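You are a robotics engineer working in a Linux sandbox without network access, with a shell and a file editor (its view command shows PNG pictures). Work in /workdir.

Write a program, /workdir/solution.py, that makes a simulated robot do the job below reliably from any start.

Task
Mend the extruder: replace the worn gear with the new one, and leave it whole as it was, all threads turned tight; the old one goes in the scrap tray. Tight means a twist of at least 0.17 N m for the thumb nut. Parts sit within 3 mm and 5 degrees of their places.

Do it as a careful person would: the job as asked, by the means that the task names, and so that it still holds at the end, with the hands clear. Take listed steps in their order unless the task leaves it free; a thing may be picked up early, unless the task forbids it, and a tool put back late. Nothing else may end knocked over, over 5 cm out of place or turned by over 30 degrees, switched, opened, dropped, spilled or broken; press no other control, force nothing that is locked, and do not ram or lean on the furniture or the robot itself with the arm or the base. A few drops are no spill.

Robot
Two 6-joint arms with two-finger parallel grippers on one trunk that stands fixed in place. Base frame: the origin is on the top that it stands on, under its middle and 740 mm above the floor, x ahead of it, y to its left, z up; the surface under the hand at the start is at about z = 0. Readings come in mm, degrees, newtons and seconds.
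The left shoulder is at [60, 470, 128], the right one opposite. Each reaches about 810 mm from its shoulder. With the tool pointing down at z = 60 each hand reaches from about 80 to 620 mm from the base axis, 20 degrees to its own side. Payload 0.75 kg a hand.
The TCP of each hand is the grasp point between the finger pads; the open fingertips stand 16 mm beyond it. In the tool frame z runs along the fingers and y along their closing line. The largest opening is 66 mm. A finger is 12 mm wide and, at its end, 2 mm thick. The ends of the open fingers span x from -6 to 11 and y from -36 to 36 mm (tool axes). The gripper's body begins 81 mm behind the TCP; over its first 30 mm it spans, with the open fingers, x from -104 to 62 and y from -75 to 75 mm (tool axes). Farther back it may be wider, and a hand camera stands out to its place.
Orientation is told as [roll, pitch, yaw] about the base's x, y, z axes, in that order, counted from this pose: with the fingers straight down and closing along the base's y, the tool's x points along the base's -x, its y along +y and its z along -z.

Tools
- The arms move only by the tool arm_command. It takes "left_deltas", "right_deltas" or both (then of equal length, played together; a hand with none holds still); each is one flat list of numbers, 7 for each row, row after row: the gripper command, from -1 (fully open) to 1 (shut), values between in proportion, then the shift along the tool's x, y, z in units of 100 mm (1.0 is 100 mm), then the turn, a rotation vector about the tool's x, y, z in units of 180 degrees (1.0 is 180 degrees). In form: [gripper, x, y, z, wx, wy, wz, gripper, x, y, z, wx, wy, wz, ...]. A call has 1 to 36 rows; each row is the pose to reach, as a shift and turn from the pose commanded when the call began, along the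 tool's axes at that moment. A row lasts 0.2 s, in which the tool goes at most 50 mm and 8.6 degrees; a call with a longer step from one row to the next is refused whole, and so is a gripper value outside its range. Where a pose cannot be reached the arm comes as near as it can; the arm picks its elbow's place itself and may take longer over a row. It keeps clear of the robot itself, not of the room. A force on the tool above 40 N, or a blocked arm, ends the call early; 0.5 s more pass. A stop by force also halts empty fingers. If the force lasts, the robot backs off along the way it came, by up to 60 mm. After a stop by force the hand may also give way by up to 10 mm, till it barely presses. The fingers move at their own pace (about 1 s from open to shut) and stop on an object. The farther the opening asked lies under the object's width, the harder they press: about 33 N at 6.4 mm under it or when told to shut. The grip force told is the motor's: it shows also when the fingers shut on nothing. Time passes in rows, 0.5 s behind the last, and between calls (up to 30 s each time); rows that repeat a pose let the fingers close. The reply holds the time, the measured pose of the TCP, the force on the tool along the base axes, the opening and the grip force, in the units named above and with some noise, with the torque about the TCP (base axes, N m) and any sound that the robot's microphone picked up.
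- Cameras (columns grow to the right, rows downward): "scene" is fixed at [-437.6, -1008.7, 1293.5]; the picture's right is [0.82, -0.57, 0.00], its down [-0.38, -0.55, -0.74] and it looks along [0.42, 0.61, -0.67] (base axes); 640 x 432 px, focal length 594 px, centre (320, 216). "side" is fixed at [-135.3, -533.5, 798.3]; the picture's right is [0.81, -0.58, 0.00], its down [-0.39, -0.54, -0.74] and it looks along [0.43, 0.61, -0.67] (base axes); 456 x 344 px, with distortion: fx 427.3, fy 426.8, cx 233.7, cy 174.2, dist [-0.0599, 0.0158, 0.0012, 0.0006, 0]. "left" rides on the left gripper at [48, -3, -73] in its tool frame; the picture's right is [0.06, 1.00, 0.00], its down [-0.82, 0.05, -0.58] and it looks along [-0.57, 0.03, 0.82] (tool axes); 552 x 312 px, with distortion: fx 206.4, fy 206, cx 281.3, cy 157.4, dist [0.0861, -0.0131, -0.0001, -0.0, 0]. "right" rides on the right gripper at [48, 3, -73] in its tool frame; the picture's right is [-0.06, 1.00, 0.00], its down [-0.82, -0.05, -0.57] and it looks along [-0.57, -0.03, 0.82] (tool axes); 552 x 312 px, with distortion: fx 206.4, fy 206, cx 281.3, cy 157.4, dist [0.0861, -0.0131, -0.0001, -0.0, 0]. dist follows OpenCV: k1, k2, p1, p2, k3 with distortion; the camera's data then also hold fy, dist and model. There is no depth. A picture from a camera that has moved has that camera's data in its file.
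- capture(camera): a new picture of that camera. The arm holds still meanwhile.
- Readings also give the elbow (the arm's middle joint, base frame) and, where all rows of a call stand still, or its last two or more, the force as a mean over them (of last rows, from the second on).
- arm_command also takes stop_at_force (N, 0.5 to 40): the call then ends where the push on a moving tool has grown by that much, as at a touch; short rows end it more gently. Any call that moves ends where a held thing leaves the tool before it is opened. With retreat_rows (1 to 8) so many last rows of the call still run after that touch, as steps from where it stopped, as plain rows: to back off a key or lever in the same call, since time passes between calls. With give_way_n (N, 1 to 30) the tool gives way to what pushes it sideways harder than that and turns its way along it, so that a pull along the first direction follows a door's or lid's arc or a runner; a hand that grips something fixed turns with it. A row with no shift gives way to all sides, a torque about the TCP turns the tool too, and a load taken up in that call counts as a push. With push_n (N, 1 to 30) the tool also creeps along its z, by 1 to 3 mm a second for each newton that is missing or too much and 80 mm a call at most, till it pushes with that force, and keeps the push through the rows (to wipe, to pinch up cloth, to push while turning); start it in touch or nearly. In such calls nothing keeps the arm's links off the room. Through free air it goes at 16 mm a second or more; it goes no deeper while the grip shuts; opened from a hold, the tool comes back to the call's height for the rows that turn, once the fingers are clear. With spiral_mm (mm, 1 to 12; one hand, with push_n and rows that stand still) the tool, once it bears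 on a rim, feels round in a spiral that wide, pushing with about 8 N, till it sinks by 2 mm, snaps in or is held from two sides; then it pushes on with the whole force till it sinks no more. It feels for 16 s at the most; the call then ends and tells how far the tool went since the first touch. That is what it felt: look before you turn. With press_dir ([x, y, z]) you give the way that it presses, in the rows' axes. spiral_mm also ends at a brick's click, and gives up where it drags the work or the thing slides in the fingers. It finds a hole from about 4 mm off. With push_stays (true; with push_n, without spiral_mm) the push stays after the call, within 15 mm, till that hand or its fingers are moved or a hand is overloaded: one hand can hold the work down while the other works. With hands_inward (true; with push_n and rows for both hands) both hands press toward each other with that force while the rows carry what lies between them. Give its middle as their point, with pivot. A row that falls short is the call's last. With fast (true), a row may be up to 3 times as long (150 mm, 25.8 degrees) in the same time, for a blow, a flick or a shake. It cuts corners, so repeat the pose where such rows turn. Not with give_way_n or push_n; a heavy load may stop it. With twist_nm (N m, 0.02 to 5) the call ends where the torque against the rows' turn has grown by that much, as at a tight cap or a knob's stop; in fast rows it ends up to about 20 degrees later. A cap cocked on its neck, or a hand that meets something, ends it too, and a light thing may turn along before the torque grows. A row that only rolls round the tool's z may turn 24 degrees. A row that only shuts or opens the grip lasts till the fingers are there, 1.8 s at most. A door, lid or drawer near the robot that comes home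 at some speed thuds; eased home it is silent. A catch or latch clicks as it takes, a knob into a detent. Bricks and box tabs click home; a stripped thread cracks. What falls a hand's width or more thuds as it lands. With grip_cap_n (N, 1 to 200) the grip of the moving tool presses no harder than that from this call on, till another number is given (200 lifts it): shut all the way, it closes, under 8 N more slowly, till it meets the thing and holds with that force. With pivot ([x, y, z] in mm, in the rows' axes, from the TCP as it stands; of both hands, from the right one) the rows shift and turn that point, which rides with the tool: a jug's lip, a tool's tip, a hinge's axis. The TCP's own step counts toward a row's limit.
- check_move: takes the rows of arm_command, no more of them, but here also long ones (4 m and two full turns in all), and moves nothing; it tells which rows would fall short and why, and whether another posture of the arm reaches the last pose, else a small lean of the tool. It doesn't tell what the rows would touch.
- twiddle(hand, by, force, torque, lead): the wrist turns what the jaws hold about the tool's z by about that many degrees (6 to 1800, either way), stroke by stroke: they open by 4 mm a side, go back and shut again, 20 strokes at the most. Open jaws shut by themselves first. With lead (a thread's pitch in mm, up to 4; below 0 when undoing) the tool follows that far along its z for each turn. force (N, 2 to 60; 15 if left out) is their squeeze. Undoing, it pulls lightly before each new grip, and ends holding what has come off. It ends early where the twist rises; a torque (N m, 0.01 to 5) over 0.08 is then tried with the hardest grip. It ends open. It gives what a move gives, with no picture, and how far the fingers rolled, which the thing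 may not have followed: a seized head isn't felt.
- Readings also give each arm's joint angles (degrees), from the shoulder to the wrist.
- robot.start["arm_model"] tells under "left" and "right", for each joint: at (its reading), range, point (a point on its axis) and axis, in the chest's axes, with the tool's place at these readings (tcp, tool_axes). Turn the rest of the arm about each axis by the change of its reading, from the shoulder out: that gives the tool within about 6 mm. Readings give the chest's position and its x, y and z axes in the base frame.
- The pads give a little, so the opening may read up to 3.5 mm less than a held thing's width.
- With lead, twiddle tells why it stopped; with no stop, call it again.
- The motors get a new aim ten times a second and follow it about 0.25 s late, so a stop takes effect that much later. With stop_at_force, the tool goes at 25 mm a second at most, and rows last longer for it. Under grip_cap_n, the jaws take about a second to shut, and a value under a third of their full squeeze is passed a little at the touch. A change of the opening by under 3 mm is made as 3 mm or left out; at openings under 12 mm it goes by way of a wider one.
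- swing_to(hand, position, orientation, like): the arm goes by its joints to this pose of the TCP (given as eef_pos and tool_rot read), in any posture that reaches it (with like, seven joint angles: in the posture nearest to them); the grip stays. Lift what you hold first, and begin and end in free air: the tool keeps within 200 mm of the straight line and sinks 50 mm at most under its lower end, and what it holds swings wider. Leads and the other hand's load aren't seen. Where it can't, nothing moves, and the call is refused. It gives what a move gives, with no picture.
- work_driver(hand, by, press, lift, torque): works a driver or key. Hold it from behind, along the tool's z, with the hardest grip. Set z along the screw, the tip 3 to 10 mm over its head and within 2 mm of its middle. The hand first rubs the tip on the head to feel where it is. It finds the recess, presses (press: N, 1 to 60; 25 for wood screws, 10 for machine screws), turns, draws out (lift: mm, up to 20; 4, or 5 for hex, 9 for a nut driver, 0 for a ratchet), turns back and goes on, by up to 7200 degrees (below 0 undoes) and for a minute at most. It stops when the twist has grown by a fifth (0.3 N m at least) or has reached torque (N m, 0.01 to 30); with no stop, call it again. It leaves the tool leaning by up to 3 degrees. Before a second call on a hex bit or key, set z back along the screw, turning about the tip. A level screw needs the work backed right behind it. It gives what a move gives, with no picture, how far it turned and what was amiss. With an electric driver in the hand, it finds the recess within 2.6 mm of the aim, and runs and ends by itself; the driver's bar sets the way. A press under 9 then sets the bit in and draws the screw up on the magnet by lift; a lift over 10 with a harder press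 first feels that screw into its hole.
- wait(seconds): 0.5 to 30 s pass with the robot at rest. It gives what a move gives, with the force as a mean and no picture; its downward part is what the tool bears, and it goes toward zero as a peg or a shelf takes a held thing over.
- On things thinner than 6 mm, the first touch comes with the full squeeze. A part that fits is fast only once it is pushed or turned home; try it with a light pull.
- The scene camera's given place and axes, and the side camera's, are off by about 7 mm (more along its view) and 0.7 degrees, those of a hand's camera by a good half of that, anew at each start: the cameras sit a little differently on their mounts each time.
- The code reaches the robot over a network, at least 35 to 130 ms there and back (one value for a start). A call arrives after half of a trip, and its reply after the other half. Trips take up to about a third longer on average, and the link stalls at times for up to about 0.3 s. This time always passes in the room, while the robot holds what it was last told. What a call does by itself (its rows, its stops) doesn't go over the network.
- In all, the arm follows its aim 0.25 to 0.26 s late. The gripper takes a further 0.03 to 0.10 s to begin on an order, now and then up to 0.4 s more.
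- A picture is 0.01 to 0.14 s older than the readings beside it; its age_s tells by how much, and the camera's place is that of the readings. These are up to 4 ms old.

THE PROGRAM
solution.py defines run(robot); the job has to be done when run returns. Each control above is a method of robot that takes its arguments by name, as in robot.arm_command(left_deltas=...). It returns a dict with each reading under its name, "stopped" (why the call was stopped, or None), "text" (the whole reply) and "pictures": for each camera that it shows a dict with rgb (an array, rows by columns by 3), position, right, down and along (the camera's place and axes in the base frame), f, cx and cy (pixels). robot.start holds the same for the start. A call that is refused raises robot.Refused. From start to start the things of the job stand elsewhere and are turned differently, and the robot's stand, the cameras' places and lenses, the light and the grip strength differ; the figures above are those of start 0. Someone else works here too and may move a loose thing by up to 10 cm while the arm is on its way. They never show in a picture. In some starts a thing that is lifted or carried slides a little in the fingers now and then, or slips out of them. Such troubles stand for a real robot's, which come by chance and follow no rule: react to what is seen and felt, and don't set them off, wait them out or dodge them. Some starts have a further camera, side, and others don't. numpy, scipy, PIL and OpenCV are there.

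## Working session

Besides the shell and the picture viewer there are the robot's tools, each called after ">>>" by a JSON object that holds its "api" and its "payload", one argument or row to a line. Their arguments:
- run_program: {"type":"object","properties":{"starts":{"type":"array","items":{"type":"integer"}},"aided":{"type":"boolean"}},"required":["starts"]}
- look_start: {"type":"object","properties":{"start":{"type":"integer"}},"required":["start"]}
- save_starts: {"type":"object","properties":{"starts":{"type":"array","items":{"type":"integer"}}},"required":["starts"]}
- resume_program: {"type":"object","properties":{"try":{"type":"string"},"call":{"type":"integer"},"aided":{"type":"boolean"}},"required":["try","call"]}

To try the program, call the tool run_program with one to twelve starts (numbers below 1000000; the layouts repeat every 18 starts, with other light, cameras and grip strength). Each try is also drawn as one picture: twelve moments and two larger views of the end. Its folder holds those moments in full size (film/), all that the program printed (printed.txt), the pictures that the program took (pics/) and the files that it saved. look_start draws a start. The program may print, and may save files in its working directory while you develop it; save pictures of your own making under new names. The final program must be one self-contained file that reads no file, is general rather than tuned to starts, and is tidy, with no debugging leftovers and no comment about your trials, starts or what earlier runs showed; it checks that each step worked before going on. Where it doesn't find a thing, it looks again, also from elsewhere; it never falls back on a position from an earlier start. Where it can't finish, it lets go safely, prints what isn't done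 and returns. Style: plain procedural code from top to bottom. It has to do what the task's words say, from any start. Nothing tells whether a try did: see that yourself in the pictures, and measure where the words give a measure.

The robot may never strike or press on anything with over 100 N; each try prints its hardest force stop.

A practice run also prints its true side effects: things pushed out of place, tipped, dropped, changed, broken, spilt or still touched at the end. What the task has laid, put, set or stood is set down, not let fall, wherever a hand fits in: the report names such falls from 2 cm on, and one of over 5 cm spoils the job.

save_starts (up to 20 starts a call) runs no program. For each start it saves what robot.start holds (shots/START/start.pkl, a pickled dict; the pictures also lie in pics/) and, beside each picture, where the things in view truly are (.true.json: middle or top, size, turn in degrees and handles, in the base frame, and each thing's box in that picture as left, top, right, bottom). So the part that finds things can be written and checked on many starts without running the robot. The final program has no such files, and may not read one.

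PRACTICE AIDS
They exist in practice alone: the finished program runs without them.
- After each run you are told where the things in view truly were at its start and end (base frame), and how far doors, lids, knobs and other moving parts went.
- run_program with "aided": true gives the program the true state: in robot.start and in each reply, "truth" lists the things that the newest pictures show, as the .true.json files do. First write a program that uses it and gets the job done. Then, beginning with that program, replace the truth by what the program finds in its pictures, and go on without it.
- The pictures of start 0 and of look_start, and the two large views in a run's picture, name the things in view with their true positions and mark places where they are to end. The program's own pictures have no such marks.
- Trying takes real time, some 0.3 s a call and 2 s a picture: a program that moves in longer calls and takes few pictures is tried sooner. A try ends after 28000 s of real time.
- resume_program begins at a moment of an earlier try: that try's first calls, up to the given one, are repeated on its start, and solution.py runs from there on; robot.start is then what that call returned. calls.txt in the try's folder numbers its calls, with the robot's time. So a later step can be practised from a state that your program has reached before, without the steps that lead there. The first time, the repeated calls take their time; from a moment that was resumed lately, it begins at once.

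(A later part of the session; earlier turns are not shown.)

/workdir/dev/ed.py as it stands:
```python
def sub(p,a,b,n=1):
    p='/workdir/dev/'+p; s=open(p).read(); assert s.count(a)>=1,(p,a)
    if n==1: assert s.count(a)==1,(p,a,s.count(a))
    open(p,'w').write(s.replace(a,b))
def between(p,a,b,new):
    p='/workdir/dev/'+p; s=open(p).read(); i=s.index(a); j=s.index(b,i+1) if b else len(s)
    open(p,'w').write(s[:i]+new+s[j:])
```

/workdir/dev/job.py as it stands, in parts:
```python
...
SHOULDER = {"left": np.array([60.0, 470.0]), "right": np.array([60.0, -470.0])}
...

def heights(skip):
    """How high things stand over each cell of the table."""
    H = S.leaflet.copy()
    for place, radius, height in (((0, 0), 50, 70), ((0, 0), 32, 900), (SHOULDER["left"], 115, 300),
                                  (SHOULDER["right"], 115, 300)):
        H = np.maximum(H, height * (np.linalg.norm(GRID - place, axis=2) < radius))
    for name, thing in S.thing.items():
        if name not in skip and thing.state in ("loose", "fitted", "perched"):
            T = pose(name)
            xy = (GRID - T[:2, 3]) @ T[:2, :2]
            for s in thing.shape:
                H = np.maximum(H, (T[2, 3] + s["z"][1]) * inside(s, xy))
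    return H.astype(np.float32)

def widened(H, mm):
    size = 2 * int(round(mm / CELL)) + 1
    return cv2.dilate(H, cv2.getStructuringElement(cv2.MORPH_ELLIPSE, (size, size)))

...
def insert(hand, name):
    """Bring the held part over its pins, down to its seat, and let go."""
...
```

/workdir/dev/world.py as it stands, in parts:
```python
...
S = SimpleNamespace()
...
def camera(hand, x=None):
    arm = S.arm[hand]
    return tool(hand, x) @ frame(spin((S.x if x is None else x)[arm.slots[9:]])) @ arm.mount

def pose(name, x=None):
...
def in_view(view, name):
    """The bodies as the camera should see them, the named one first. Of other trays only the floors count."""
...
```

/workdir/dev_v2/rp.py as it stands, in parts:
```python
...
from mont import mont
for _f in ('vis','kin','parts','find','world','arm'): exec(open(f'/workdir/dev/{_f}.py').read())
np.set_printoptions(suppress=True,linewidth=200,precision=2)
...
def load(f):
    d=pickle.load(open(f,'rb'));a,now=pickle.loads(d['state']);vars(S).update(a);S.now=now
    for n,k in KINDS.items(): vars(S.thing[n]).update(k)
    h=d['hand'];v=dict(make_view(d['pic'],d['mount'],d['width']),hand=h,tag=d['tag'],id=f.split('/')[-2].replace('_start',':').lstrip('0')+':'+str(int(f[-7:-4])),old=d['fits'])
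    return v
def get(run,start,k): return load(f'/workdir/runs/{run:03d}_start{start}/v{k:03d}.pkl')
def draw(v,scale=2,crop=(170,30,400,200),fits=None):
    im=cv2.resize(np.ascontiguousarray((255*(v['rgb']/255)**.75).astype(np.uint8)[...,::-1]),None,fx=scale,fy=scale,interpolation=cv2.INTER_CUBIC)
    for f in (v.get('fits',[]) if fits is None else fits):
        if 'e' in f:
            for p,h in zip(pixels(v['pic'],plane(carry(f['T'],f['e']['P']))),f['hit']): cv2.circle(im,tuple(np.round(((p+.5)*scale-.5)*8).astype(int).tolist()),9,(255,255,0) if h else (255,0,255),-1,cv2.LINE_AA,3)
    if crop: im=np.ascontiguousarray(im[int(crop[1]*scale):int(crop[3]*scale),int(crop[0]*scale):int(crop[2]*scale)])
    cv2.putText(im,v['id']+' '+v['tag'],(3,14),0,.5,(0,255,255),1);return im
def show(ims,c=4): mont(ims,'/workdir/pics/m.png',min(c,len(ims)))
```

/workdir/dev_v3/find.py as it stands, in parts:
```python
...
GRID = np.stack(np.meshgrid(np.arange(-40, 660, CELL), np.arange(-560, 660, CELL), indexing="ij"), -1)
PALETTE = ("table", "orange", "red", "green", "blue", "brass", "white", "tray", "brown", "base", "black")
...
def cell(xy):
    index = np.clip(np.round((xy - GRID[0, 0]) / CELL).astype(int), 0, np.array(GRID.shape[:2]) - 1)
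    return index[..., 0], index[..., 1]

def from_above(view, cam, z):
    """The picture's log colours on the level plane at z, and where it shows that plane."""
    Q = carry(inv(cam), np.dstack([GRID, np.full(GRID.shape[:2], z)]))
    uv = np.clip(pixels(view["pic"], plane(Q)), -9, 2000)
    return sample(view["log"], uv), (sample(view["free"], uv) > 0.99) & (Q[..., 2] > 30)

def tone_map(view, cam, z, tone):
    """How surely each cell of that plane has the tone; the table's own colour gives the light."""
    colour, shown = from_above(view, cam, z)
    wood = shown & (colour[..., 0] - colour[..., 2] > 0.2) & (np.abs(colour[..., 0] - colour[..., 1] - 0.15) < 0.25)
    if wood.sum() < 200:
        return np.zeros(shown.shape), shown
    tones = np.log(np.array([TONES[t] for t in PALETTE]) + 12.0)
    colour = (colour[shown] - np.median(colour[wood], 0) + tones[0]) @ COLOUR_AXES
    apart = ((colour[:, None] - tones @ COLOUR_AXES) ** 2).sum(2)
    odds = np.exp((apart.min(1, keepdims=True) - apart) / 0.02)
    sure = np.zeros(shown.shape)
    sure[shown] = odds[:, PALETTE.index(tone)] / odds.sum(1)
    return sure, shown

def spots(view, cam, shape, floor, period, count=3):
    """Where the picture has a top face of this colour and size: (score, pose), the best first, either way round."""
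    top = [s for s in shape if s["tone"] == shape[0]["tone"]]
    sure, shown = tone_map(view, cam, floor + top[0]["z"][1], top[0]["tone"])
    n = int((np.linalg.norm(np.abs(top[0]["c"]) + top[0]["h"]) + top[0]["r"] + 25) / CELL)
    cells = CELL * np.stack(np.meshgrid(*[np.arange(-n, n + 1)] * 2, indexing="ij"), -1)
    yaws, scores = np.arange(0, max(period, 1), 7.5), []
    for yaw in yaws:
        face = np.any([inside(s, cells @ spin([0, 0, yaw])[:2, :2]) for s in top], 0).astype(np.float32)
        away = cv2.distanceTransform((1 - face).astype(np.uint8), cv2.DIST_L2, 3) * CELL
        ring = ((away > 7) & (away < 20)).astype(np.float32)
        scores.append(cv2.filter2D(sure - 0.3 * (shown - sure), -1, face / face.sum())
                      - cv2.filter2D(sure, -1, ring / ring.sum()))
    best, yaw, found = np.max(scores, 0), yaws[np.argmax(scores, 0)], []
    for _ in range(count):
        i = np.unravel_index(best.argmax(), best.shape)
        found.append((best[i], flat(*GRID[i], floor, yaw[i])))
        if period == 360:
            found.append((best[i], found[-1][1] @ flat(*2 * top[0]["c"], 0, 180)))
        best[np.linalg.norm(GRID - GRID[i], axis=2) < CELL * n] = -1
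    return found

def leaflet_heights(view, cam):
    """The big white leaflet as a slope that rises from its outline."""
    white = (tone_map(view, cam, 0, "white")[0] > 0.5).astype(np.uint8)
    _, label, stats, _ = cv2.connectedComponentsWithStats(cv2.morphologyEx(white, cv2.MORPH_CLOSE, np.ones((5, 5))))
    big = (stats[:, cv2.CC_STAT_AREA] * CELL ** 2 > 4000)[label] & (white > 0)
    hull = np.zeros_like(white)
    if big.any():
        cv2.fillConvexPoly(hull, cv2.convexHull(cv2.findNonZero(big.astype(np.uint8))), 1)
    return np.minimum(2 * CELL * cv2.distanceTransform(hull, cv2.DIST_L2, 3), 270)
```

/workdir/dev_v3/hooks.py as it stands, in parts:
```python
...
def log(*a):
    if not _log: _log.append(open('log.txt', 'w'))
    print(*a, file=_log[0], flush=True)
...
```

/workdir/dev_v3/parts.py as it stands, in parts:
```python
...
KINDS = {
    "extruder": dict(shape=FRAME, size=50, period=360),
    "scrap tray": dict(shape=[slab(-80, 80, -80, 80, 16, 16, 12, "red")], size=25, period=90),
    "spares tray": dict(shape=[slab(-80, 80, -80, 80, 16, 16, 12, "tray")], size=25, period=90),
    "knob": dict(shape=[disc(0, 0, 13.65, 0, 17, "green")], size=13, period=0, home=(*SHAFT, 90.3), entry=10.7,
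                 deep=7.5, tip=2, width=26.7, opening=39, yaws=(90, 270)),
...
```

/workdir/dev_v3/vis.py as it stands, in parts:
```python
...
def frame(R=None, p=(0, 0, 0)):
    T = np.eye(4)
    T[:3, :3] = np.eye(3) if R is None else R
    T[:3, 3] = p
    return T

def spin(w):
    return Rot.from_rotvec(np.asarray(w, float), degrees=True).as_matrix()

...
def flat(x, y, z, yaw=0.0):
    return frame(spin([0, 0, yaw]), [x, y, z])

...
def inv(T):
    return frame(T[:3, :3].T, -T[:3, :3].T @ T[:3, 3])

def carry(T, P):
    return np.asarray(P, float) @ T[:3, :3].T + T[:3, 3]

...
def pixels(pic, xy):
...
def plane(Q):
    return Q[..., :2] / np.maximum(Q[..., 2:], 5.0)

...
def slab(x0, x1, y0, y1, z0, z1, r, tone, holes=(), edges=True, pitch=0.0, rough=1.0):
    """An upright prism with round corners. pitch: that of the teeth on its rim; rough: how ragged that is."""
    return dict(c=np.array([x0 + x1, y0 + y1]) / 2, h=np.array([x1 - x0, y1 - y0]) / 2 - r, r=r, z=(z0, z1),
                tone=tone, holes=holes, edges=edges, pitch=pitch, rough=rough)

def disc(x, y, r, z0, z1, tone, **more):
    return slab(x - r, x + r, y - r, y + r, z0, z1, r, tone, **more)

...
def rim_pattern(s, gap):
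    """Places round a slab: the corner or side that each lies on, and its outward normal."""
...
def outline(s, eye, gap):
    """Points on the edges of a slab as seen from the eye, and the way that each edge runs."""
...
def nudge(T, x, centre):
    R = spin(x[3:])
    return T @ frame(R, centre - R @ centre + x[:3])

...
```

View /workdir/pics/m.png

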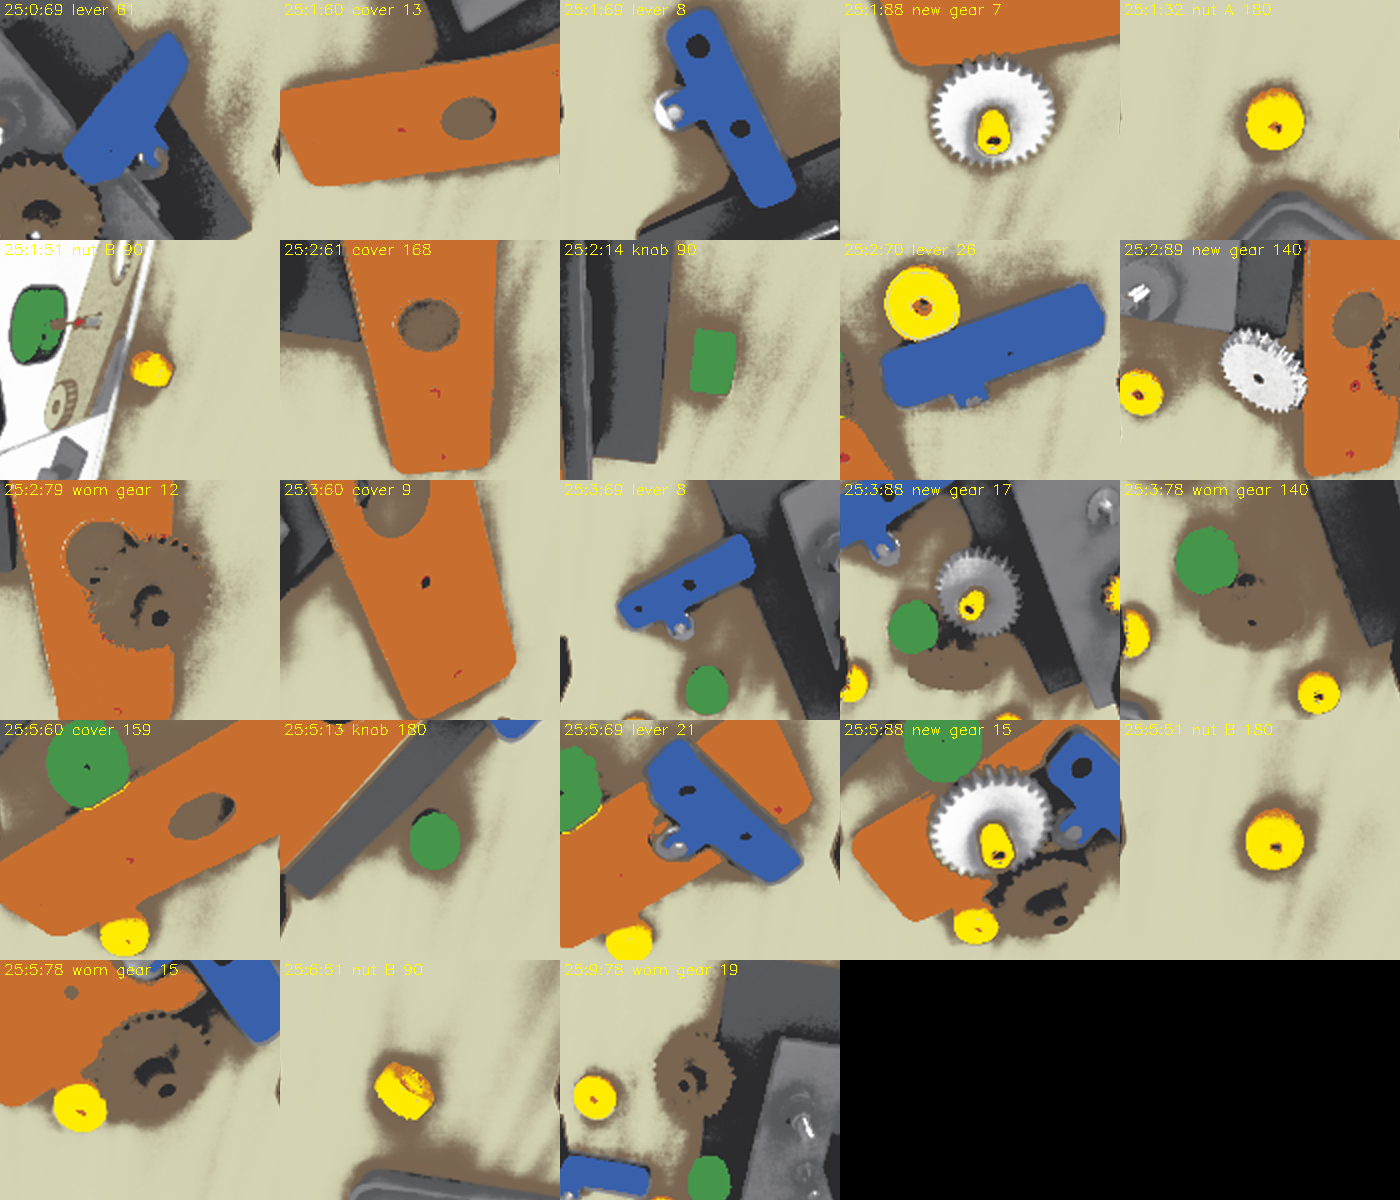

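```bash
cd /workdir/dev && cp -r ../dev_v3 /tmp/dev_v3_keep 2>/dev/null; mkdir -p ../dev_v4 && cp vis.py kin.py parts.py find.py world.py arm.py hooks.py job.py ../dev_v4/ && python3 - <<'EOF'
from ed import sub, between
sub('find.py', '''def tone_map(view, cam, z, tone):
    """How surely each cell of that plane has the tone; the table's own colour gives the light."""
    colour, shown = from_above(view, cam, z)
    wood =''', '''def tone_odds(colour, shown, wanted):
    """How surely each of these log colours is one of the wanted tones; the table's own colour gives the light."""
    wood =''')
sub('find.py', '''        return np.zeros(shown.shape), shown
''', '''        return np.zeros(shown.shape)
''')
sub('find.py', '''    sure[shown] = odds[:, PALETTE.index(tone)] / odds.sum(1)
    return sure, shown
''', '''    sure[shown] = odds[:, np.isin(PALETTE, wanted)].sum(1) / odds.sum(1)
    return sure
''')
sub('find.py', '''    sure, shown = tone_map(view, cam, floor + top[0]["z"][1], top[0]["tone"])
''', '''    colour, shown = from_above(view, cam, floor + top[0]["z"][1])
    sure = tone_odds(colour, shown, top[0]["tone"])
''')
sub('find.py', '''(tone_map(view, cam, 0, "white")[0] > 0.5)''', '''(tone_odds(*from_above(view, cam, 0), "white") > 0.5)''')
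EOF
cat >> parts.py <<'EOF'

# A part as it may be seen from any side: its tones, its slabs (the first is the one to grip) and the mouths of its
# holes (x, y, radius, z).
GEAR_BODY = [disc(0, 0, 22, 0, 8, ""), disc(0, 0, 6.7, 8, 21.7, "")], [(0, 0, 3, 0), (0, 0, 3, 21.7)]
NUT_BODY = [disc(0, 0, 11.7, 3, 13, ""), disc(0, 0, 6.75, 0, 3, "")], [(0, 0, 2.9, 0), (0, 0, 2.9, 13)]
BODIES = {
    "knob": (("green",), [disc(0, 0, 13.8, 0, 17.5, "")], [(0, 0, 3, 0)]),
    "nut A": (("brass", "orange"), *NUT_BODY),
    "nut B": (("brass", "orange"), *NUT_BODY),
    "cover": (("orange",), KINDS["cover"]["shape"],
              [(*hole, z) for hole in ((18.8, 0, 13.8), (-54, 0, 3), (54, 16, 3), (-13, 0, 3.5)) for z in (0, 6)]),
    "lever": (("blue",), [slab(-9, 9, -28.8, 47, 0, 11.9, 5.3, ""), slab(-21, -6, 15, 27, 9.9, 11.9, 0.01, "")],
              [(0, y, 4.3, z) for y in (5, 37) for z in (0, 11.9)]),
    "worn gear": (("brown", "black"), *GEAR_BODY),
    "new gear": (("white", "tray", "brass"), *GEAR_BODY),
}
EOF
cat > lying.py <<'EOF'
# ---------------------------------------------------------------- seeing how a fallen part lies

def rims(s):
    """Points round the bottom and the top of a slab."""
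    place, normal = rim_pattern(s, 4.0 if s["r"] > 8 else s["r"] / 2 + 2 * (s["r"] < 1))
    xy = s["c"] + place * s["h"] + s["r"] * normal
    return np.array([np.c_[xy, np.full(len(xy), z)] for z in s["z"]])

def paint(canvas, uv, value):
    cv2.fillConvexPoly(canvas, cv2.convexHull(np.round(16 * uv.reshape(-1, 2)).astype(np.int32)), value, shift=4)

def evidence(view, name):
    """For each pixel, how it speaks for or against the part; nothing where a known thing may hide or mimic it."""
    pic, tones, light = view["pic"], BODIES[name][0], view["log"].mean(2)
    pit = cv2.morphologyEx(light, cv2.MORPH_BLACKHAT, np.ones((15, 15)))
    own = tone_odds(view["log"], view["free"] > 0, tones) * np.clip(2.5 - 4 * pit, 0, 1)
    hidden, alike = np.zeros((2, *light.shape), np.uint8)
    for shape, T in in_view(view, "extruder"):
        for s in shape:
            Q = carry(T, rims(s))
            if Q[..., 2].min() > 20 and s["z"][1] > 9.5 or s["tone"] in tones:
                paint(alike if s["tone"] in tones else hidden, np.clip(pixels(pic, plane(Q)), -999, 1999), 1)
    alike = cv2.dilate(alike, np.ones((9, 9)))
    votes = ((own - (1 - own) * (1 - 0.8 * hidden)) * (1 - alike) * view["free"]).astype(np.float32)
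    slope = np.hypot(*[cv2.Sobel(light, cv2.CV_32F, k, 1 - k) for k in (0, 1)]) / 8
    edge = cv2.GaussianBlur(np.minimum(slope / 0.12, 1), (0, 0), 1) * view["free"] * (1 - alike)
    return dict(pic=pic, back=inv(camera(view["hand"])), votes=votes, edge=edge)

def likeliest_place(sights, name):
    """The point, on the table or on what stands there, at which the pictures show most of the part's colours."""
    top = widened(heights([name], False), 30)[::2, ::2]
    P = np.vstack([np.c_[GRID[::2, ::2][top + 25 > z], np.full((top + 25 > z).sum(), z)] for z in range(8, 110, 6)])
    P = P[S.leaflet[cell(P[:, :2])] < 20]
    total = -0.001 * P[:, 2]
    for sight in sights:
        Q = carry(sight["back"], P)
        uv = np.clip(pixels(sight["pic"], plane(Q)), -9, 2000)
        blur = 0.45 * S.thing[name].size * sight["pic"]["f"] / Q[:, 2].clip(60, 400)
        for sigma in 2.0 ** np.arange(1, 6):
            soft = cv2.GaussianBlur(np.maximum(sight["votes"], 0), (0, 0), sigma) * (sight["votes"] != 0)
            near = np.flatnonzero((np.abs(np.log2(blur / sigma)) <= 0.5) & (Q[:, 2] > 30))
            index = np.clip(np.round(uv[near]).astype(int), 0, np.array(soft.shape[::-1]) - 1)
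            total[near] += soft[index[:, 1], index[:, 0]] / len(sights)
    return total.max(), P[total.argmax()]

def agreement(sights, parts, T):
    """The votes inside the part's outline, plus some for edges along its rims; and the area of that outline."""
    (slabs, mouths), total, area = parts, 0.0, 0.0
    for sight in sights:
        A = sight["back"] @ T
        eye = -A[:3, 2] @ A[:3, 3]
        shown = [m for m in mouths if (eye > m[0, 2]) == (m[0, 2] > 0)]
        uv = [np.clip(pixels(sight["pic"], plane(carry(A, P))), -99, 699) for P in slabs + shown]
        every = np.vstack([p.reshape(-1, 2) for p in uv])
        corner, size = np.floor(every.min(0)), np.ptp(every, axis=0).astype(int) + 2
        canvas = np.zeros(2 * size[::-1], np.uint8)
        for k, p in enumerate(uv):
            paint(canvas, 2 * (p - corner) + 0.5, 255 * (k < len(slabs)))
        mask = cv2.resize(canvas, size, interpolation=cv2.INTER_AREA) / 255
        total += (mask * cv2.getRectSubPix(sight["votes"], size, corner + (size - 1) / 2)).sum()
        facing = [p[int(eye > P[1, 0, 2])] for p, P in zip(uv, slabs) if (eye > P[1, 0, 2]) >= (P[0, 0, 2] > 0)]
        area += mask.sum()
    return total, area

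def climb(sights, name, T, steps, ways=6):
    """Shift and turn a pose by ever smaller steps while it agrees better. Tells the score and the pose."""
    _, slabs, mouths = BODIES[name]
    parts = [rims(s) for s in slabs], [rims(disc(x, y, r, z, z, ""))[0] for x, y, r, z in mouths]
    centre, size = parts[0][0].mean((0, 1)), np.ptp(parts[0][0], axis=(0, 1))
    scale = np.r_[1, 1, 1, 115 / np.maximum(size[[1, 0, 0]], size[[2, 2, 1]])]
    best, area = agreement(sights, parts, T)
    for step in steps:
        before = -np.inf
        while best > before:
            before = best
            for way in np.r_[np.eye(6)[:ways], -np.eye(6)[:ways]]:
                U = nudge(T, way * scale * step, centre)
                score, size = agreement(sights, parts, U)
                if score > best:
                    best, area, T = score, size, U
    return best, best / area, T

def how_it_lies(sights, name, place):
    """The pose of a part that lies anyhow near that place, and how well it fits, up to 1."""
    middle_z = np.mean(BODIES[name][1][0]["z"])
    tilts = (0, 180) if name == "cover" else (0, 90, 180) if name == "lever" else (0, 45, 90, 135, 180)
    starts = [flat(*place, yaw) @ frame(spin([0, tilt, 0])) @ flat(0, 0, -middle_z)
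              for tilt in tilts for yaw in range(0, 360, 45) if tilt % 180 or S.thing[name].period or not yaw]
    fits = sorted((climb(sights, name, T, (4, 2)) for T in starts), key=lambda fit: -fit[0])
    fits = sorted((climb(sights, name, T, (1, 0.5, 0.25)) for _, _, T in fits[:8]), key=lambda fit: -fit[0])
    log('   fits', [(int(a), round(b, 2), int(np.degrees(np.arccos(T[2, 2])))) for a, b, T in fits])
    return fits[0][1:]
EOF
python3 - <<'EOF'
import sys; sys.path.insert(0,'/workdir/dev')
import os; os.chdir('/workdir/dev')
from ed import sub
sub('job.py','''def heights(skip):
    """How high things stand over each cell of the table."""
    H = S.leaflet.copy()
    for place, radius, height in (((0, 0), 50, 70), ((0, 0), 32, 900), (SHOULDER["left"], 115, 300),
                                  (SHOULDER["right"], 115, 300)):
        H = np.maximum(H, height * (np.linalg.norm(GRID - place, axis=2) < radius))
''','''def heights(skip, fixtures=True):
    """How high things stand over each cell of the table. The fixtures are the leaflet and the robot."""
    H = S.leaflet * fixtures
    for place, radius, height in (((0, 0), 50, 70), ((0, 0), 32, 900), (SHOULDER["left"], 115, 300),
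                                  (SHOULDER["right"], 115, 300)):
        H = np.maximum(H, fixtures * height * (np.linalg.norm(GRID - place, axis=2) < radius))
''')
sub('rp.py',"('vis','kin','parts','find','world','arm')","('vis','kin','parts','find','world','arm','job','lying')")
EOF
cat > t25.py <<'EOF'
from rp import *
import time
ims=[]; sel=sys.argv[1].split(',')
def outline_im(v,s,name,T):
    c=pixels(v['pic'],plane(carry(s['back']@T,[0,0,5]))); w=50 if name not in('cover','lever') else 80
    x,y=int(np.clip(c[0],w,551-w)),int(np.clip(c[1],w,311-w)); sc=200/(2*w)
    v2=dict(v,rgb=v['rgb']*0.6+np.dstack([-s['votes'],s['votes'],0*s['votes']]).clip(0)*60)
    P=np.vstack([rims(q).reshape(-1,3) for q in BODIES[name][1]]+[rims(disc(a,b,r,z,z,''))[0] for a,b,r,z in BODIES[name][2]])
    return draw(v2,sc,(x-w,y-w,x+w,y+w),[dict(T=s['back']@T,e=dict(P=P),hit=np.ones(len(P)))])
for f in sorted(glob.glob('/workdir/runs/025_start*/drop_*.pkl')):
    d=pickle.load(open(f,'rb')); st=int(f.split('_start')[1].split('/')[0]); u=d['truth']; name=d['name']
    if len(d['ks'])>1 and any(name.startswith(x) for x in sel):
        t0=time.time(); sights=[]; vs=[]
        for k in d['ks']:
            v=get(25,st,k); vs.append(v); sights.append(evidence(v,name))
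        s1,p1=likeliest_place(sights[:1],name)
        sc,p=likeliest_place(sights[1:],name)
        good,T=how_it_lies(sights[1:],name,p)
        c=carry(T,[0,9 if name=='lever' else 0,u['size'][2]/2])
        print(st,name,'truth',u['centre'],u['tilt'],'| first %.2f'%s1,p1-u['centre'],'vote %.2f'%sc,p-u['centre'],'fit %.2f'%good,c-u['centre'],'tilt %.0f'%np.degrees(np.arccos(T[2,2])),'%.0fs'%(time.time()-t0),flush=True)
        if u['tilt']>3 or len(sys.argv)>2: ims+=[outline_im(v,s,name,T) for v,s in zip(vs[1:],sights[1:])]
show(ims,6)
EOF
python3 t25.py nut,knob 2>&1 | cut -c1-200
```

```text
   fits [(2155, np.float64(0.76), 78), (2138, np.float64(0.77), 100), (2131, np.float64(0.76), 101), (2110, np.float64(0.71), 83), (2106, np.float64(0.72), 85), (2106, np.float64(0.72), 95), (2105, np
0 knob truth [308.0, 184.0, 9.0] 0 | first 0.96 [-3. -4.  5.] vote 0.84 [-3. -4.  5.] fit 0.76 [-0.77 -1.94  1.96] tilt 78 1s
   fits [(1896, np.float64(0.68), 6), (1893, np.float64(0.68), 2), (1892, np.float64(0.68), 5), (1892, np.float64(0.68), 5), (1892, np.float64(0.68), 8), (1886, np.float64(0.67), 8), (1886, np.float64
0 nut A truth [115.0, 223.0, 7.0] 0 | first 0.97 [ 515. -263.    1.] vote 0.73 [-5. -3.  1.] fit 0.68 [-1.4  -1.89 -1.85] tilt 6 2s
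   fits [(1653, np.float64(0.64), 5), (1652, np.float64(0.64), 13), (1646, np.float64(0.63), 0), (1645, np.float64(0.64), 12), (1643, np.float64(0.63), 8), (1633, np.float64(0.63), 5), (1623, np.float
0 nut B truth [365.0, 136.0, 7.0] 0 | first 0.84 [ 200. -151.    1.] vote 0.69 [ 0. -1.  1.] fit 0.64 [-1.2  -1.55 -1.07] tilt 5 2s
   fits [(2040, np.float64(0.7), 87), (2040, np.float64(0.71), 88), (2029, np.float64(0.71), 87), (2028, np.float64(0.68), 80), (2027, np.float64(0.7), 93), (2021, np.float64(0.68), 76), (2007, np.flo
1 knob truth [153.0, 203.0, 9.0] 0 | first 0.98 [-3. -3. -1.] vote 0.84 [-3. -3.  5.] fit 0.70 [-5.17 -0.81  2.18] tilt 87 2s
   fits [(1156, np.float64(0.49), 20), (1155, np.float64(0.58), 99), (1149, np.float64(0.49), 19), (1138, np.float64(0.56), 109), (1137, np.float64(0.56), 104), (1137, np.float64(0.56), 106), (1127, n
1 nut A truth [379.0, 348.0, 7.0] 180 | first 0.07 [ 1. -3.  1.] vote 0.61 [-4.  2.  1.] fit 0.49 [-5.11 -1.23 -4.33] tilt 21 2s
   fits [(-208, np.float64(-0.22), 97), (-215, np.float64(-0.23), 96), (-216, np.float64(-0.23), 98), (-216, np.float64(-0.21), 91), (-218, np.float64(-0.22), 96), (-219, np.float64(-0.22), 95), (-220
1 nut B truth [425.0, 114.0, 12.0] 90 | first 0.96 [ 120. -239.   -4.] vote 0.45 [-5.  1.  8.] fit -0.22 [-4.34  1.37 -6.47] tilt 97 2s
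   fits [(2180, np.float64(0.81), 89), (2176, np.float64(0.81), 90), (2174, np.float64(0.81), 89), (2174, np.float64(0.81), 90), (2171, np.float64(0.81), 89), (2145, np.float64(0.8), 91), (2142, np.fl
2 knob truth [284.0, 105.0, 14.0] 90 | first 0.95 [ 1. -5. -6.] vote 0.78 [-4.  0.  0.] fit 0.81 [-4.25 -1.06 -0.5 ] tilt 89 1s
   fits [(1260, np.float64(0.61), 10), (1257, np.float64(0.61), 12), (1257, np.float64(0.61), 12), (1257, np.float64(0.61), 10), (1256, np.float64(0.61), 3), (1253, np.float64(0.61), 12), (1228, np.fl
2 nut A truth [368.0, 213.0, 7.0] 0 | first 0.73 [-8.  2.  7.] vote 0.73 [-8. -3.  1.] fit 0.61 [-3.85  1.36 -1.21] tilt 11 2s
   fits [(1264, np.float64(0.53), 13), (1263, np.float64(0.54), 10), (1261, np.float64(0.53), 11), (1257, np.float64(0.54), 15), (1248, np.float64(0.53), 169), (1247, np.float64(0.53), 13), (1247, np.
2 nut B truth [241.0, 63.0, 7.0] 0 | first 0.95 [ 414. -198.    1.] vote 0.66 [-1. -3.  1.] fit 0.53 [-3.72 -0.59 -0.23] tilt 13 2s
   fits [(1751, np.float64(0.7), 77), (1748, np.float64(0.69), 74), (1747, np.float64(0.69), 76), (1746, np.float64(0.7), 75), (1730, np.float64(0.69), 103), (1729, np.float64(0.7), 102), (1722, np.fl
3 knob truth [286.0, 184.0, 9.0] 0 | first 0.96 [ 4.  1. -1.] vote 0.81 [4. 1. 5.] fit 0.70 [4.81 0.02 3.  ] tilt 77 2s
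   fits [(999, np.float64(0.56), 21), (996, np.float64(0.55), 24), (994, np.float64(0.55), 20), (993, np.float64(0.55), 20), (962, np.float64(0.55), 38), (961, np.float64(0.54), 38), (956, np.float64(
3 nut A truth [220.0, 241.0, 7.0] 0 | first 0.72 [ 0. -1.  7.] vote 0.73 [ 0. -1.  1.] fit 0.56 [ 3.79 -0.7   0.84] tilt 22 2s
   fits [(1361, np.float64(0.61), 10), (1361, np.float64(0.61), 10), (1359, np.float64(0.61), 11), (1358, np.float64(0.61), 12), (1357, np.float64(0.61), 8), (1356, np.float64(0.61), 8), (1356, np.flo
3 nut B truth [325.0, 230.0, 7.0] 0 | first -0.01 [ 330. -150.    1.] vote 0.67 [5. 0. 1.] fit 0.61 [ 4.93  0.39 -0.82] tilt 11 2s
   fits [(1524, np.float64(0.66), 87), (1522, np.float64(0.65), 83), (1521, np.float64(0.65), 83), (1521, np.float64(0.65), 83), (1504, np.float64(0.65), 86), (1501, np.float64(0.6), 174), (1501, np.f
5 knob truth [218.0, 109.0, 9.0] 180 | first 0.86 [-8. -4.  5.] vote 0.80 [-3. -4. -1.] fit 0.66 [-5.75 -2.05  3.63] tilt 87 2s
   fits [(1707, np.float64(0.69), 5), (1707, np.float64(0.69), 14), (1703, np.float64(0.69), 12), (1681, np.float64(0.68), 12), (1679, np.float64(0.69), 26), (1677, np.float64(0.69), 167), (1662, np.f
5 nut A truth [313.0, 212.0, 7.0] 0 | first 0.78 [-8. -2.  1.] vote 0.71 [-3. -2.  1.] fit 0.69 [-4.13 -2.08 -0.85] tilt 6 2s
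   fits [(1257, np.float64(0.54), 30), (1256, np.float64(0.54), 30), (1255, np.float64(0.53), 30), (1253, np.float64(0.54), 31), (1247, np.float64(0.53), 32), (1244, np.float64(0.52), 167), (1242, np.
5 nut B truth [202.0, 191.0, 7.0] 180 | first 0.72 [-7. -6.  7.] vote 0.63 [-7. -1.  1.] fit 0.54 [-5.57 -0.31 -1.51] tilt 30 2s
   fits [(1942, np.float64(0.72), 73), (1938, np.float64(0.72), 72), (1935, np.float64(0.72), 73), (1928, np.float64(0.72), 106), (1922, np.float64(0.72), 106), (1920, np.float64(0.72), 106), (1916, n
6 knob truth [219.0, 114.0, 9.0] 0 | first 0.97 [6. 1. 5.] vote 0.83 [6. 1. 5.] fit 0.72 [7.08 1.17 3.85] tilt 73 2s
   fits [(1215, np.float64(0.52), 21), (1205, np.float64(0.52), 25), (1204, np.float64(0.52), 21), (1201, np.float64(0.51), 22), (1197, np.float64(0.51), 21), (1196, np.float64(0.51), 170), (1195, np.
6 nut A truth [182.0, 93.0, 7.0] 0 | first 0.78 [ 3. -3.  1.] vote 0.65 [8. 2. 1.] fit 0.52 [ 6.17 -0.23  0.84] tilt 21 2s
   fits [(117, np.float64(0.06), 84), (111, np.float64(0.06), 98), (111, np.float64(0.06), 98), (111, np.float64(0.06), 98), (110, np.float64(0.06), 99), (110, np.float64(0.06), 99), (108, np.float64(
6 nut B truth [362.0, 277.0, 12.0] 90 | first 0.22 [ 8. 13. -4.] vote 0.40 [ 3.  8. -4.] fit 0.06 [ 5.17  3.98 -0.91] tilt 85 2s
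   fits [(873, np.float64(0.49), 77), (869, np.float64(0.49), 77), (866, np.float64(0.48), 91), (864, np.float64(0.43), 69), (863, np.float64(0.48), 88), (863, np.float64(0.49), 103), (862, np.float64
9 knob truth [291.0, 169.0, 19.0] 0 | first 0.47 [19.  1. -5.] vote 0.65 [9. 1. 1.] fit 0.49 [ 4.99 -0.95  2.14] tilt 77 2s
   fits [(951, np.float64(0.6), 14), (942, np.float64(0.6), 18), (939, np.float64(0.59), 2), (937, np.float64(0.59), 22), (932, np.float64(0.59), 2), (931, np.float64(0.59), 13), (931, np.float64(0.58
9 nut A truth [314.0, 210.0, 7.0] 0 | first 0.76 [1. 0. 1.] vote 0.78 [ 1. -5.  1.] fit 0.60 [ 5.49 -2.29  0.91] tilt 14 2s
   fits [(1327, np.float64(0.62), 20), (1327, np.float64(0.62), 19), (1326, np.float64(0.61), 10), (1324, np.float64(0.62), 24), (1324, np.float64(0.63), 25), (1324, np.float64(0.61), 10), (1321, np.f
9 nut B truth [364.0, 138.0, 7.0] 0 | first 0.74 [1. 2. 7.] vote 0.65 [ 6. -3.  1.] fit 0.62 [ 4.56 -0.99  0.61] tilt 21 2s
```

View /workdir/pics/m.png

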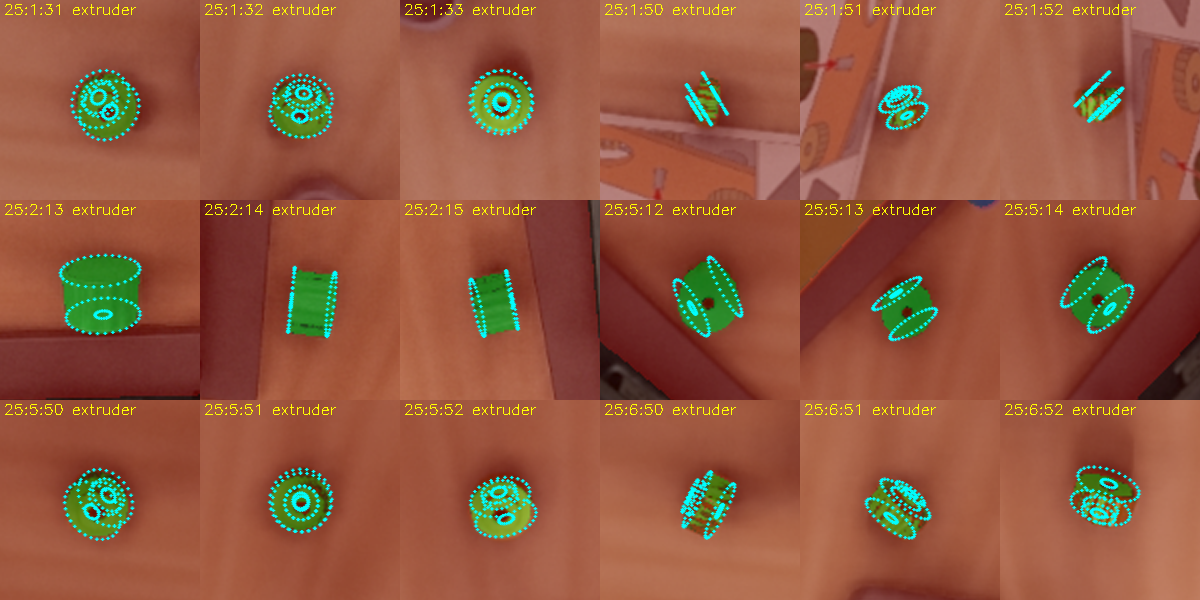

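```bash
cd /workdir/dev && python3 - <<'EOF'
from ed import sub
sub('lying.py','''    pit = cv2.morphologyEx(light, cv2.MORPH_BLACKHAT, np.ones((15, 15)))
''','''    lines = np.ones((1, 15)), np.ones((15, 1)), np.eye(11), np.eye(11)[::-1]
    pit = np.min([cv2.morphologyEx(light, cv2.MORPH_BLACKHAT, line.astype(np.uint8)) for line in lines], 0)
''')
sub('lying.py','np.clip(2.5 - 4 * pit, 0, 1)','np.clip(2 - 4 * pit, 0, 1)')
sub('lying.py',"[(int(a), round(b, 2), int(np.degrees(np.arccos(T[2, 2])))) for a, b, T in fits]","[(int(a), int(np.degrees(np.arccos(T[2, 2])))) for a, b, T in fits]")
EOF
python3 t25.py nut,knob 2>&1 | cut -c1-200 | paste - - | awk -F'\t' '{print $2, $1}' | sed 's/| first.*fit 0/fit 0/' | cut -c1-190
```

```text
0 knob truth [308.0, 184.0, 9.0] 0 fit 0.80 [-0.97 -1.74  1.94] tilt 79 2s    fits [(2243, 78), (2241, 76), (2241, 77), (2227, 79), (2221, 99), (2215, 101), (2211, 101), (2180, 85)]
0 nut A truth [115.0, 223.0, 7.0] 0 fit 0.77 [-1.45 -1.71 -2.36] tilt 5 2s    fits [(2138, 5), (2137, 2), (2136, 4), (2136, 4), (2133, 5), (2131, 174), (2127, 173), (2123, 8)]
0 nut B truth [365.0, 136.0, 7.0] 0 fit 0.72 [-1.1  -1.66 -0.75] tilt 8 2s    fits [(1865, 7), (1855, 6), (1850, 7), (1844, 7), (1833, 174), (1832, 172), (1830, 177), (1822, 172)]
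1 knob truth [153.0, 203.0, 9.0] 0 fit 0.78 [-5.26 -0.88  1.28] tilt 86 2s    fits [(2257, 86), (2256, 87), (2252, 86), (2252, 88), (2239, 92), (2239, 92), (2234, 92), (2183, 82)]
1 nut A truth [379.0, 348.0, 7.0] 180 fit 0.67 [-4.89 -0.25 -2.95] tilt 174 2s    fits [(1614, 174), (1612, 176), (1609, 178), (1608, 176), (1607, 175), (1607, 178), (1600, 174), (1565, 24)]
1 nut B truth [425.0, 114.0, 12.0] 90 fit 0.42 [-4.96  0.92 -1.65] tilt 90 2s    fits [(436, 89), (434, 89), (433, 89), (432, 89), (431, 91), (431, 93), (430, 94), (417, 96)]
2 knob truth [284.0, 105.0, 14.0] 90 fit 0.84 [-4.25 -0.98  0.4 ] tilt 89 2s    fits [(2261, 89), (2256, 89), (2250, 88), (2250, 88), (2247, 87), (2241, 87), (2222, 90), (2212, 91)]
2 nut A truth [368.0, 213.0, 7.0] 0 fit 0.68 [-3.92  0.98 -1.6 ] tilt 5 2s    fits [(1398, 5), (1397, 8), (1394, 6), (1394, 10), (1392, 8), (1390, 11), (1390, 1), (1359, 175)]
2 nut B truth [241.0, 63.0, 7.0] 0 fit 0.68 [-4.28  0.4  -0.58] tilt 11 2s    fits [(1613, 10), (1610, 10), (1608, 13), (1602, 11), (1594, 3), (1592, 173), (1589, 20), (1584, 174)]
3 knob truth [286.0, 184.0, 9.0] 0 fit 0.79 [4.76 0.37 2.05] tilt 77 1s    fits [(1958, 77), (1955, 76), (1955, 76), (1951, 75), (1950, 75), (1936, 102), (1929, 104), (1910, 88)]
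3 nut A truth [220.0, 241.0, 7.0] 0 fit 0.68 [ 3.62  0.08 -0.45] tilt 9 2s    fits [(1245, 9), (1244, 10), (1243, 9), (1239, 5), (1234, 7), (1227, 11), (1223, 20), (1214, 8)]
3 nut B truth [325.0, 230.0, 7.0] 0 fit 0.71 [ 4.86  0.58 -0.59] tilt 12 2s    fits [(1582, 11), (1582, 9), (1581, 10), (1579, 11), (1578, 10), (1575, 3), (1575, 4), (1575, 9)]
5 knob truth [218.0, 109.0, 9.0] 180 fit 0.68 [-5.51 -1.95  3.6 ] tilt 84 2s    fits [(1584, 84), (1581, 85), (1575, 84), (1573, 171), (1570, 169), (1554, 170), (1554, 86), (1545, 75)]
5 nut A truth [313.0, 212.0, 7.0] 0 fit 0.75 [-3.58 -2.42 -0.88] tilt 7 2s    fits [(1856, 6), (1855, 9), (1847, 8), (1807, 25), (1805, 174), (1797, 28), (1780, 30), (1777, 27)]
5 nut B truth [202.0, 191.0, 7.0] 180 fit 0.69 [-5.65 -1.31 -1.04] tilt 180 2s    fits [(1676, 179), (1674, 175), (1672, 177), (1670, 172), (1668, 19), (1667, 170), (1666, 24), (1645, 9)]
6 knob truth [219.0, 114.0, 9.0] 0 fit 0.76 [5.91 0.11 2.41] tilt 82 1s    fits [(2120, 82), (2116, 81), (2113, 84), (2105, 88), (2103, 89), (2093, 97), (2087, 91), (2085, 72)]
6 nut A truth [182.0, 93.0, 7.0] 0 fit 0.72 [ 6.6   0.95 -1.31] tilt 8 2s    fits [(1698, 7), (1696, 8), (1695, 6), (1695, 13), (1692, 17), (1690, 170), (1688, 171), (1682, 173)]
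6 nut B truth [362.0, 277.0, 12.0] 90 fit 0.52 [ 4.95  3.95 -0.23] tilt 84 2s    fits [(999, 83), (997, 85), (996, 85), (983, 88), (981, 91), (974, 91), (962, 93), (961, 93)]
9 knob truth [291.0, 169.0, 19.0] 0 fit 0.51 [ 5.56 -1.18  1.21] tilt 77 2s    fits [(913, 76), (908, 76), (893, 102), (893, 73), (887, 88), (885, 67), (883, 101), (881, 85)]
9 nut A truth [314.0, 210.0, 7.0] 0 fit 0.73 [ 5.49 -1.75  0.06] tilt 7 2s    fits [(1158, 6), (1154, 2), (1153, 2), (1152, 4), (1145, 0), (1140, 12), (1128, 7), (1125, 174)]
9 nut B truth [364.0, 138.0, 7.0] 0 fit 0.74 [ 4.9   0.43 -0.15] tilt 13 2s    fits [(1596, 12), (1593, 11), (1590, 10), (1590, 1), (1590, 12), (1588, 12), (1568, 176), (1562, 172)]
```

View /workdir/pics/m.png

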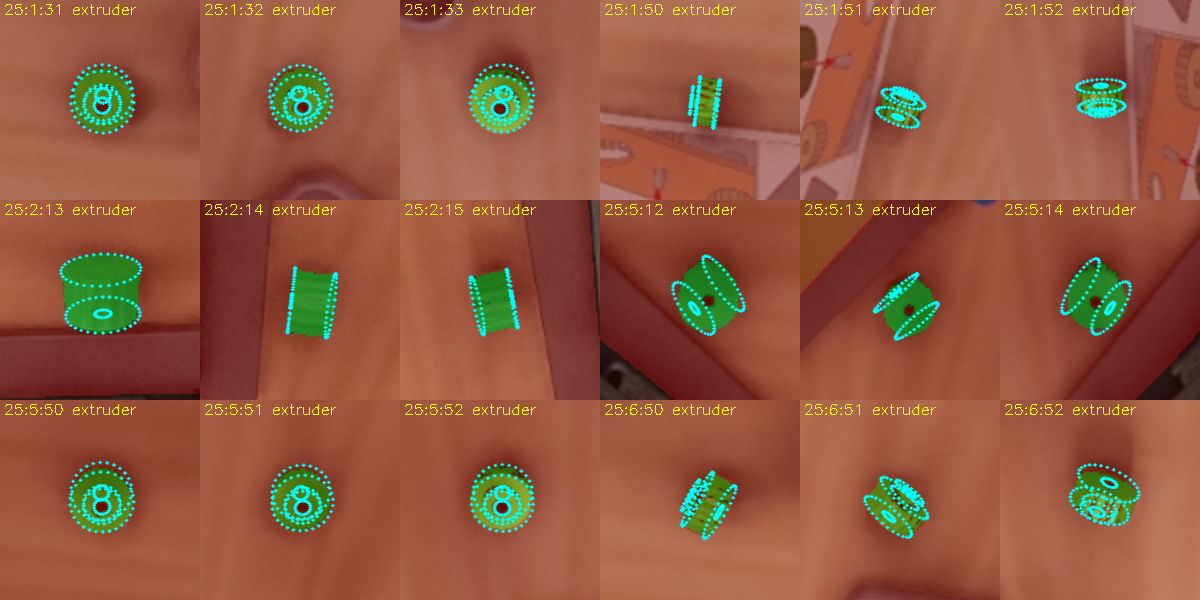

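```bash
cd /workdir/dev && cat > t26.py <<'EOF'
from rp import *
ims=[]
for st,name in ((0,'knob'),(5,'knob'),(3,'nut A'),(6,'nut B')):
    d=pickle.load(open(f'/workdir/runs/025_start{st}/drop_{name}.pkl','rb')); u=d['truth']
    sights=[];vs=[]
    for k in d['ks'][1:]:
        v=get(25,st,k); vs.append(v); sights.append(evidence(v,name))
    sc,p=likeliest_place(sights,name)
    T=flat(*p)@frame(spin([0,u['tilt'],0]))@flat(0,0,-8.5)
    a,b,T=climb(sights,name,T,(2,1,.5,.25),3) if u['tilt']!=90 else (0,*how_it_lies(sights,name,p)); print(a,b,T[:3,3])
    for v,s in list(zip(vs,sights))[:2]:
        c=pixels(v['pic'],plane(carry(s['back']@T,[0,0,8]))); w=32; x,y=int(c[0]),int(c[1])
        P=np.vstack([rims(q).reshape(-1,3) for q in BODIES[name][1]]); f=[dict(T=s['back']@T,e=dict(P=P),hit=np.ones(len(P)))]
        ims.append(draw(v,4,(x-w,y-w,x+w,y+w),f))
        ims.append(draw(dict(v,rgb=np.dstack([s['votes']*127+127]*3)),4,(x-w,y-w,x+w,y+w),f))
show(ims,4)
EOF
python3 t26.py
```

```text
2126.569204513075 0.6477641938900173 [306.5 182.   -2. ]
1537.9153835798377 0.611030316855883 [212.5  106.75  17.5 ]
1233.6317768732333 0.6642386185124116 [223.75 241.75   0.5 ]
   fits [(999, 83), (997, 85), (996, 85), (983, 88), (981, 91), (974, 91), (962, 93), (961, 93)]
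0 0.519524367034983 [364.06 275.18  11.04]
```

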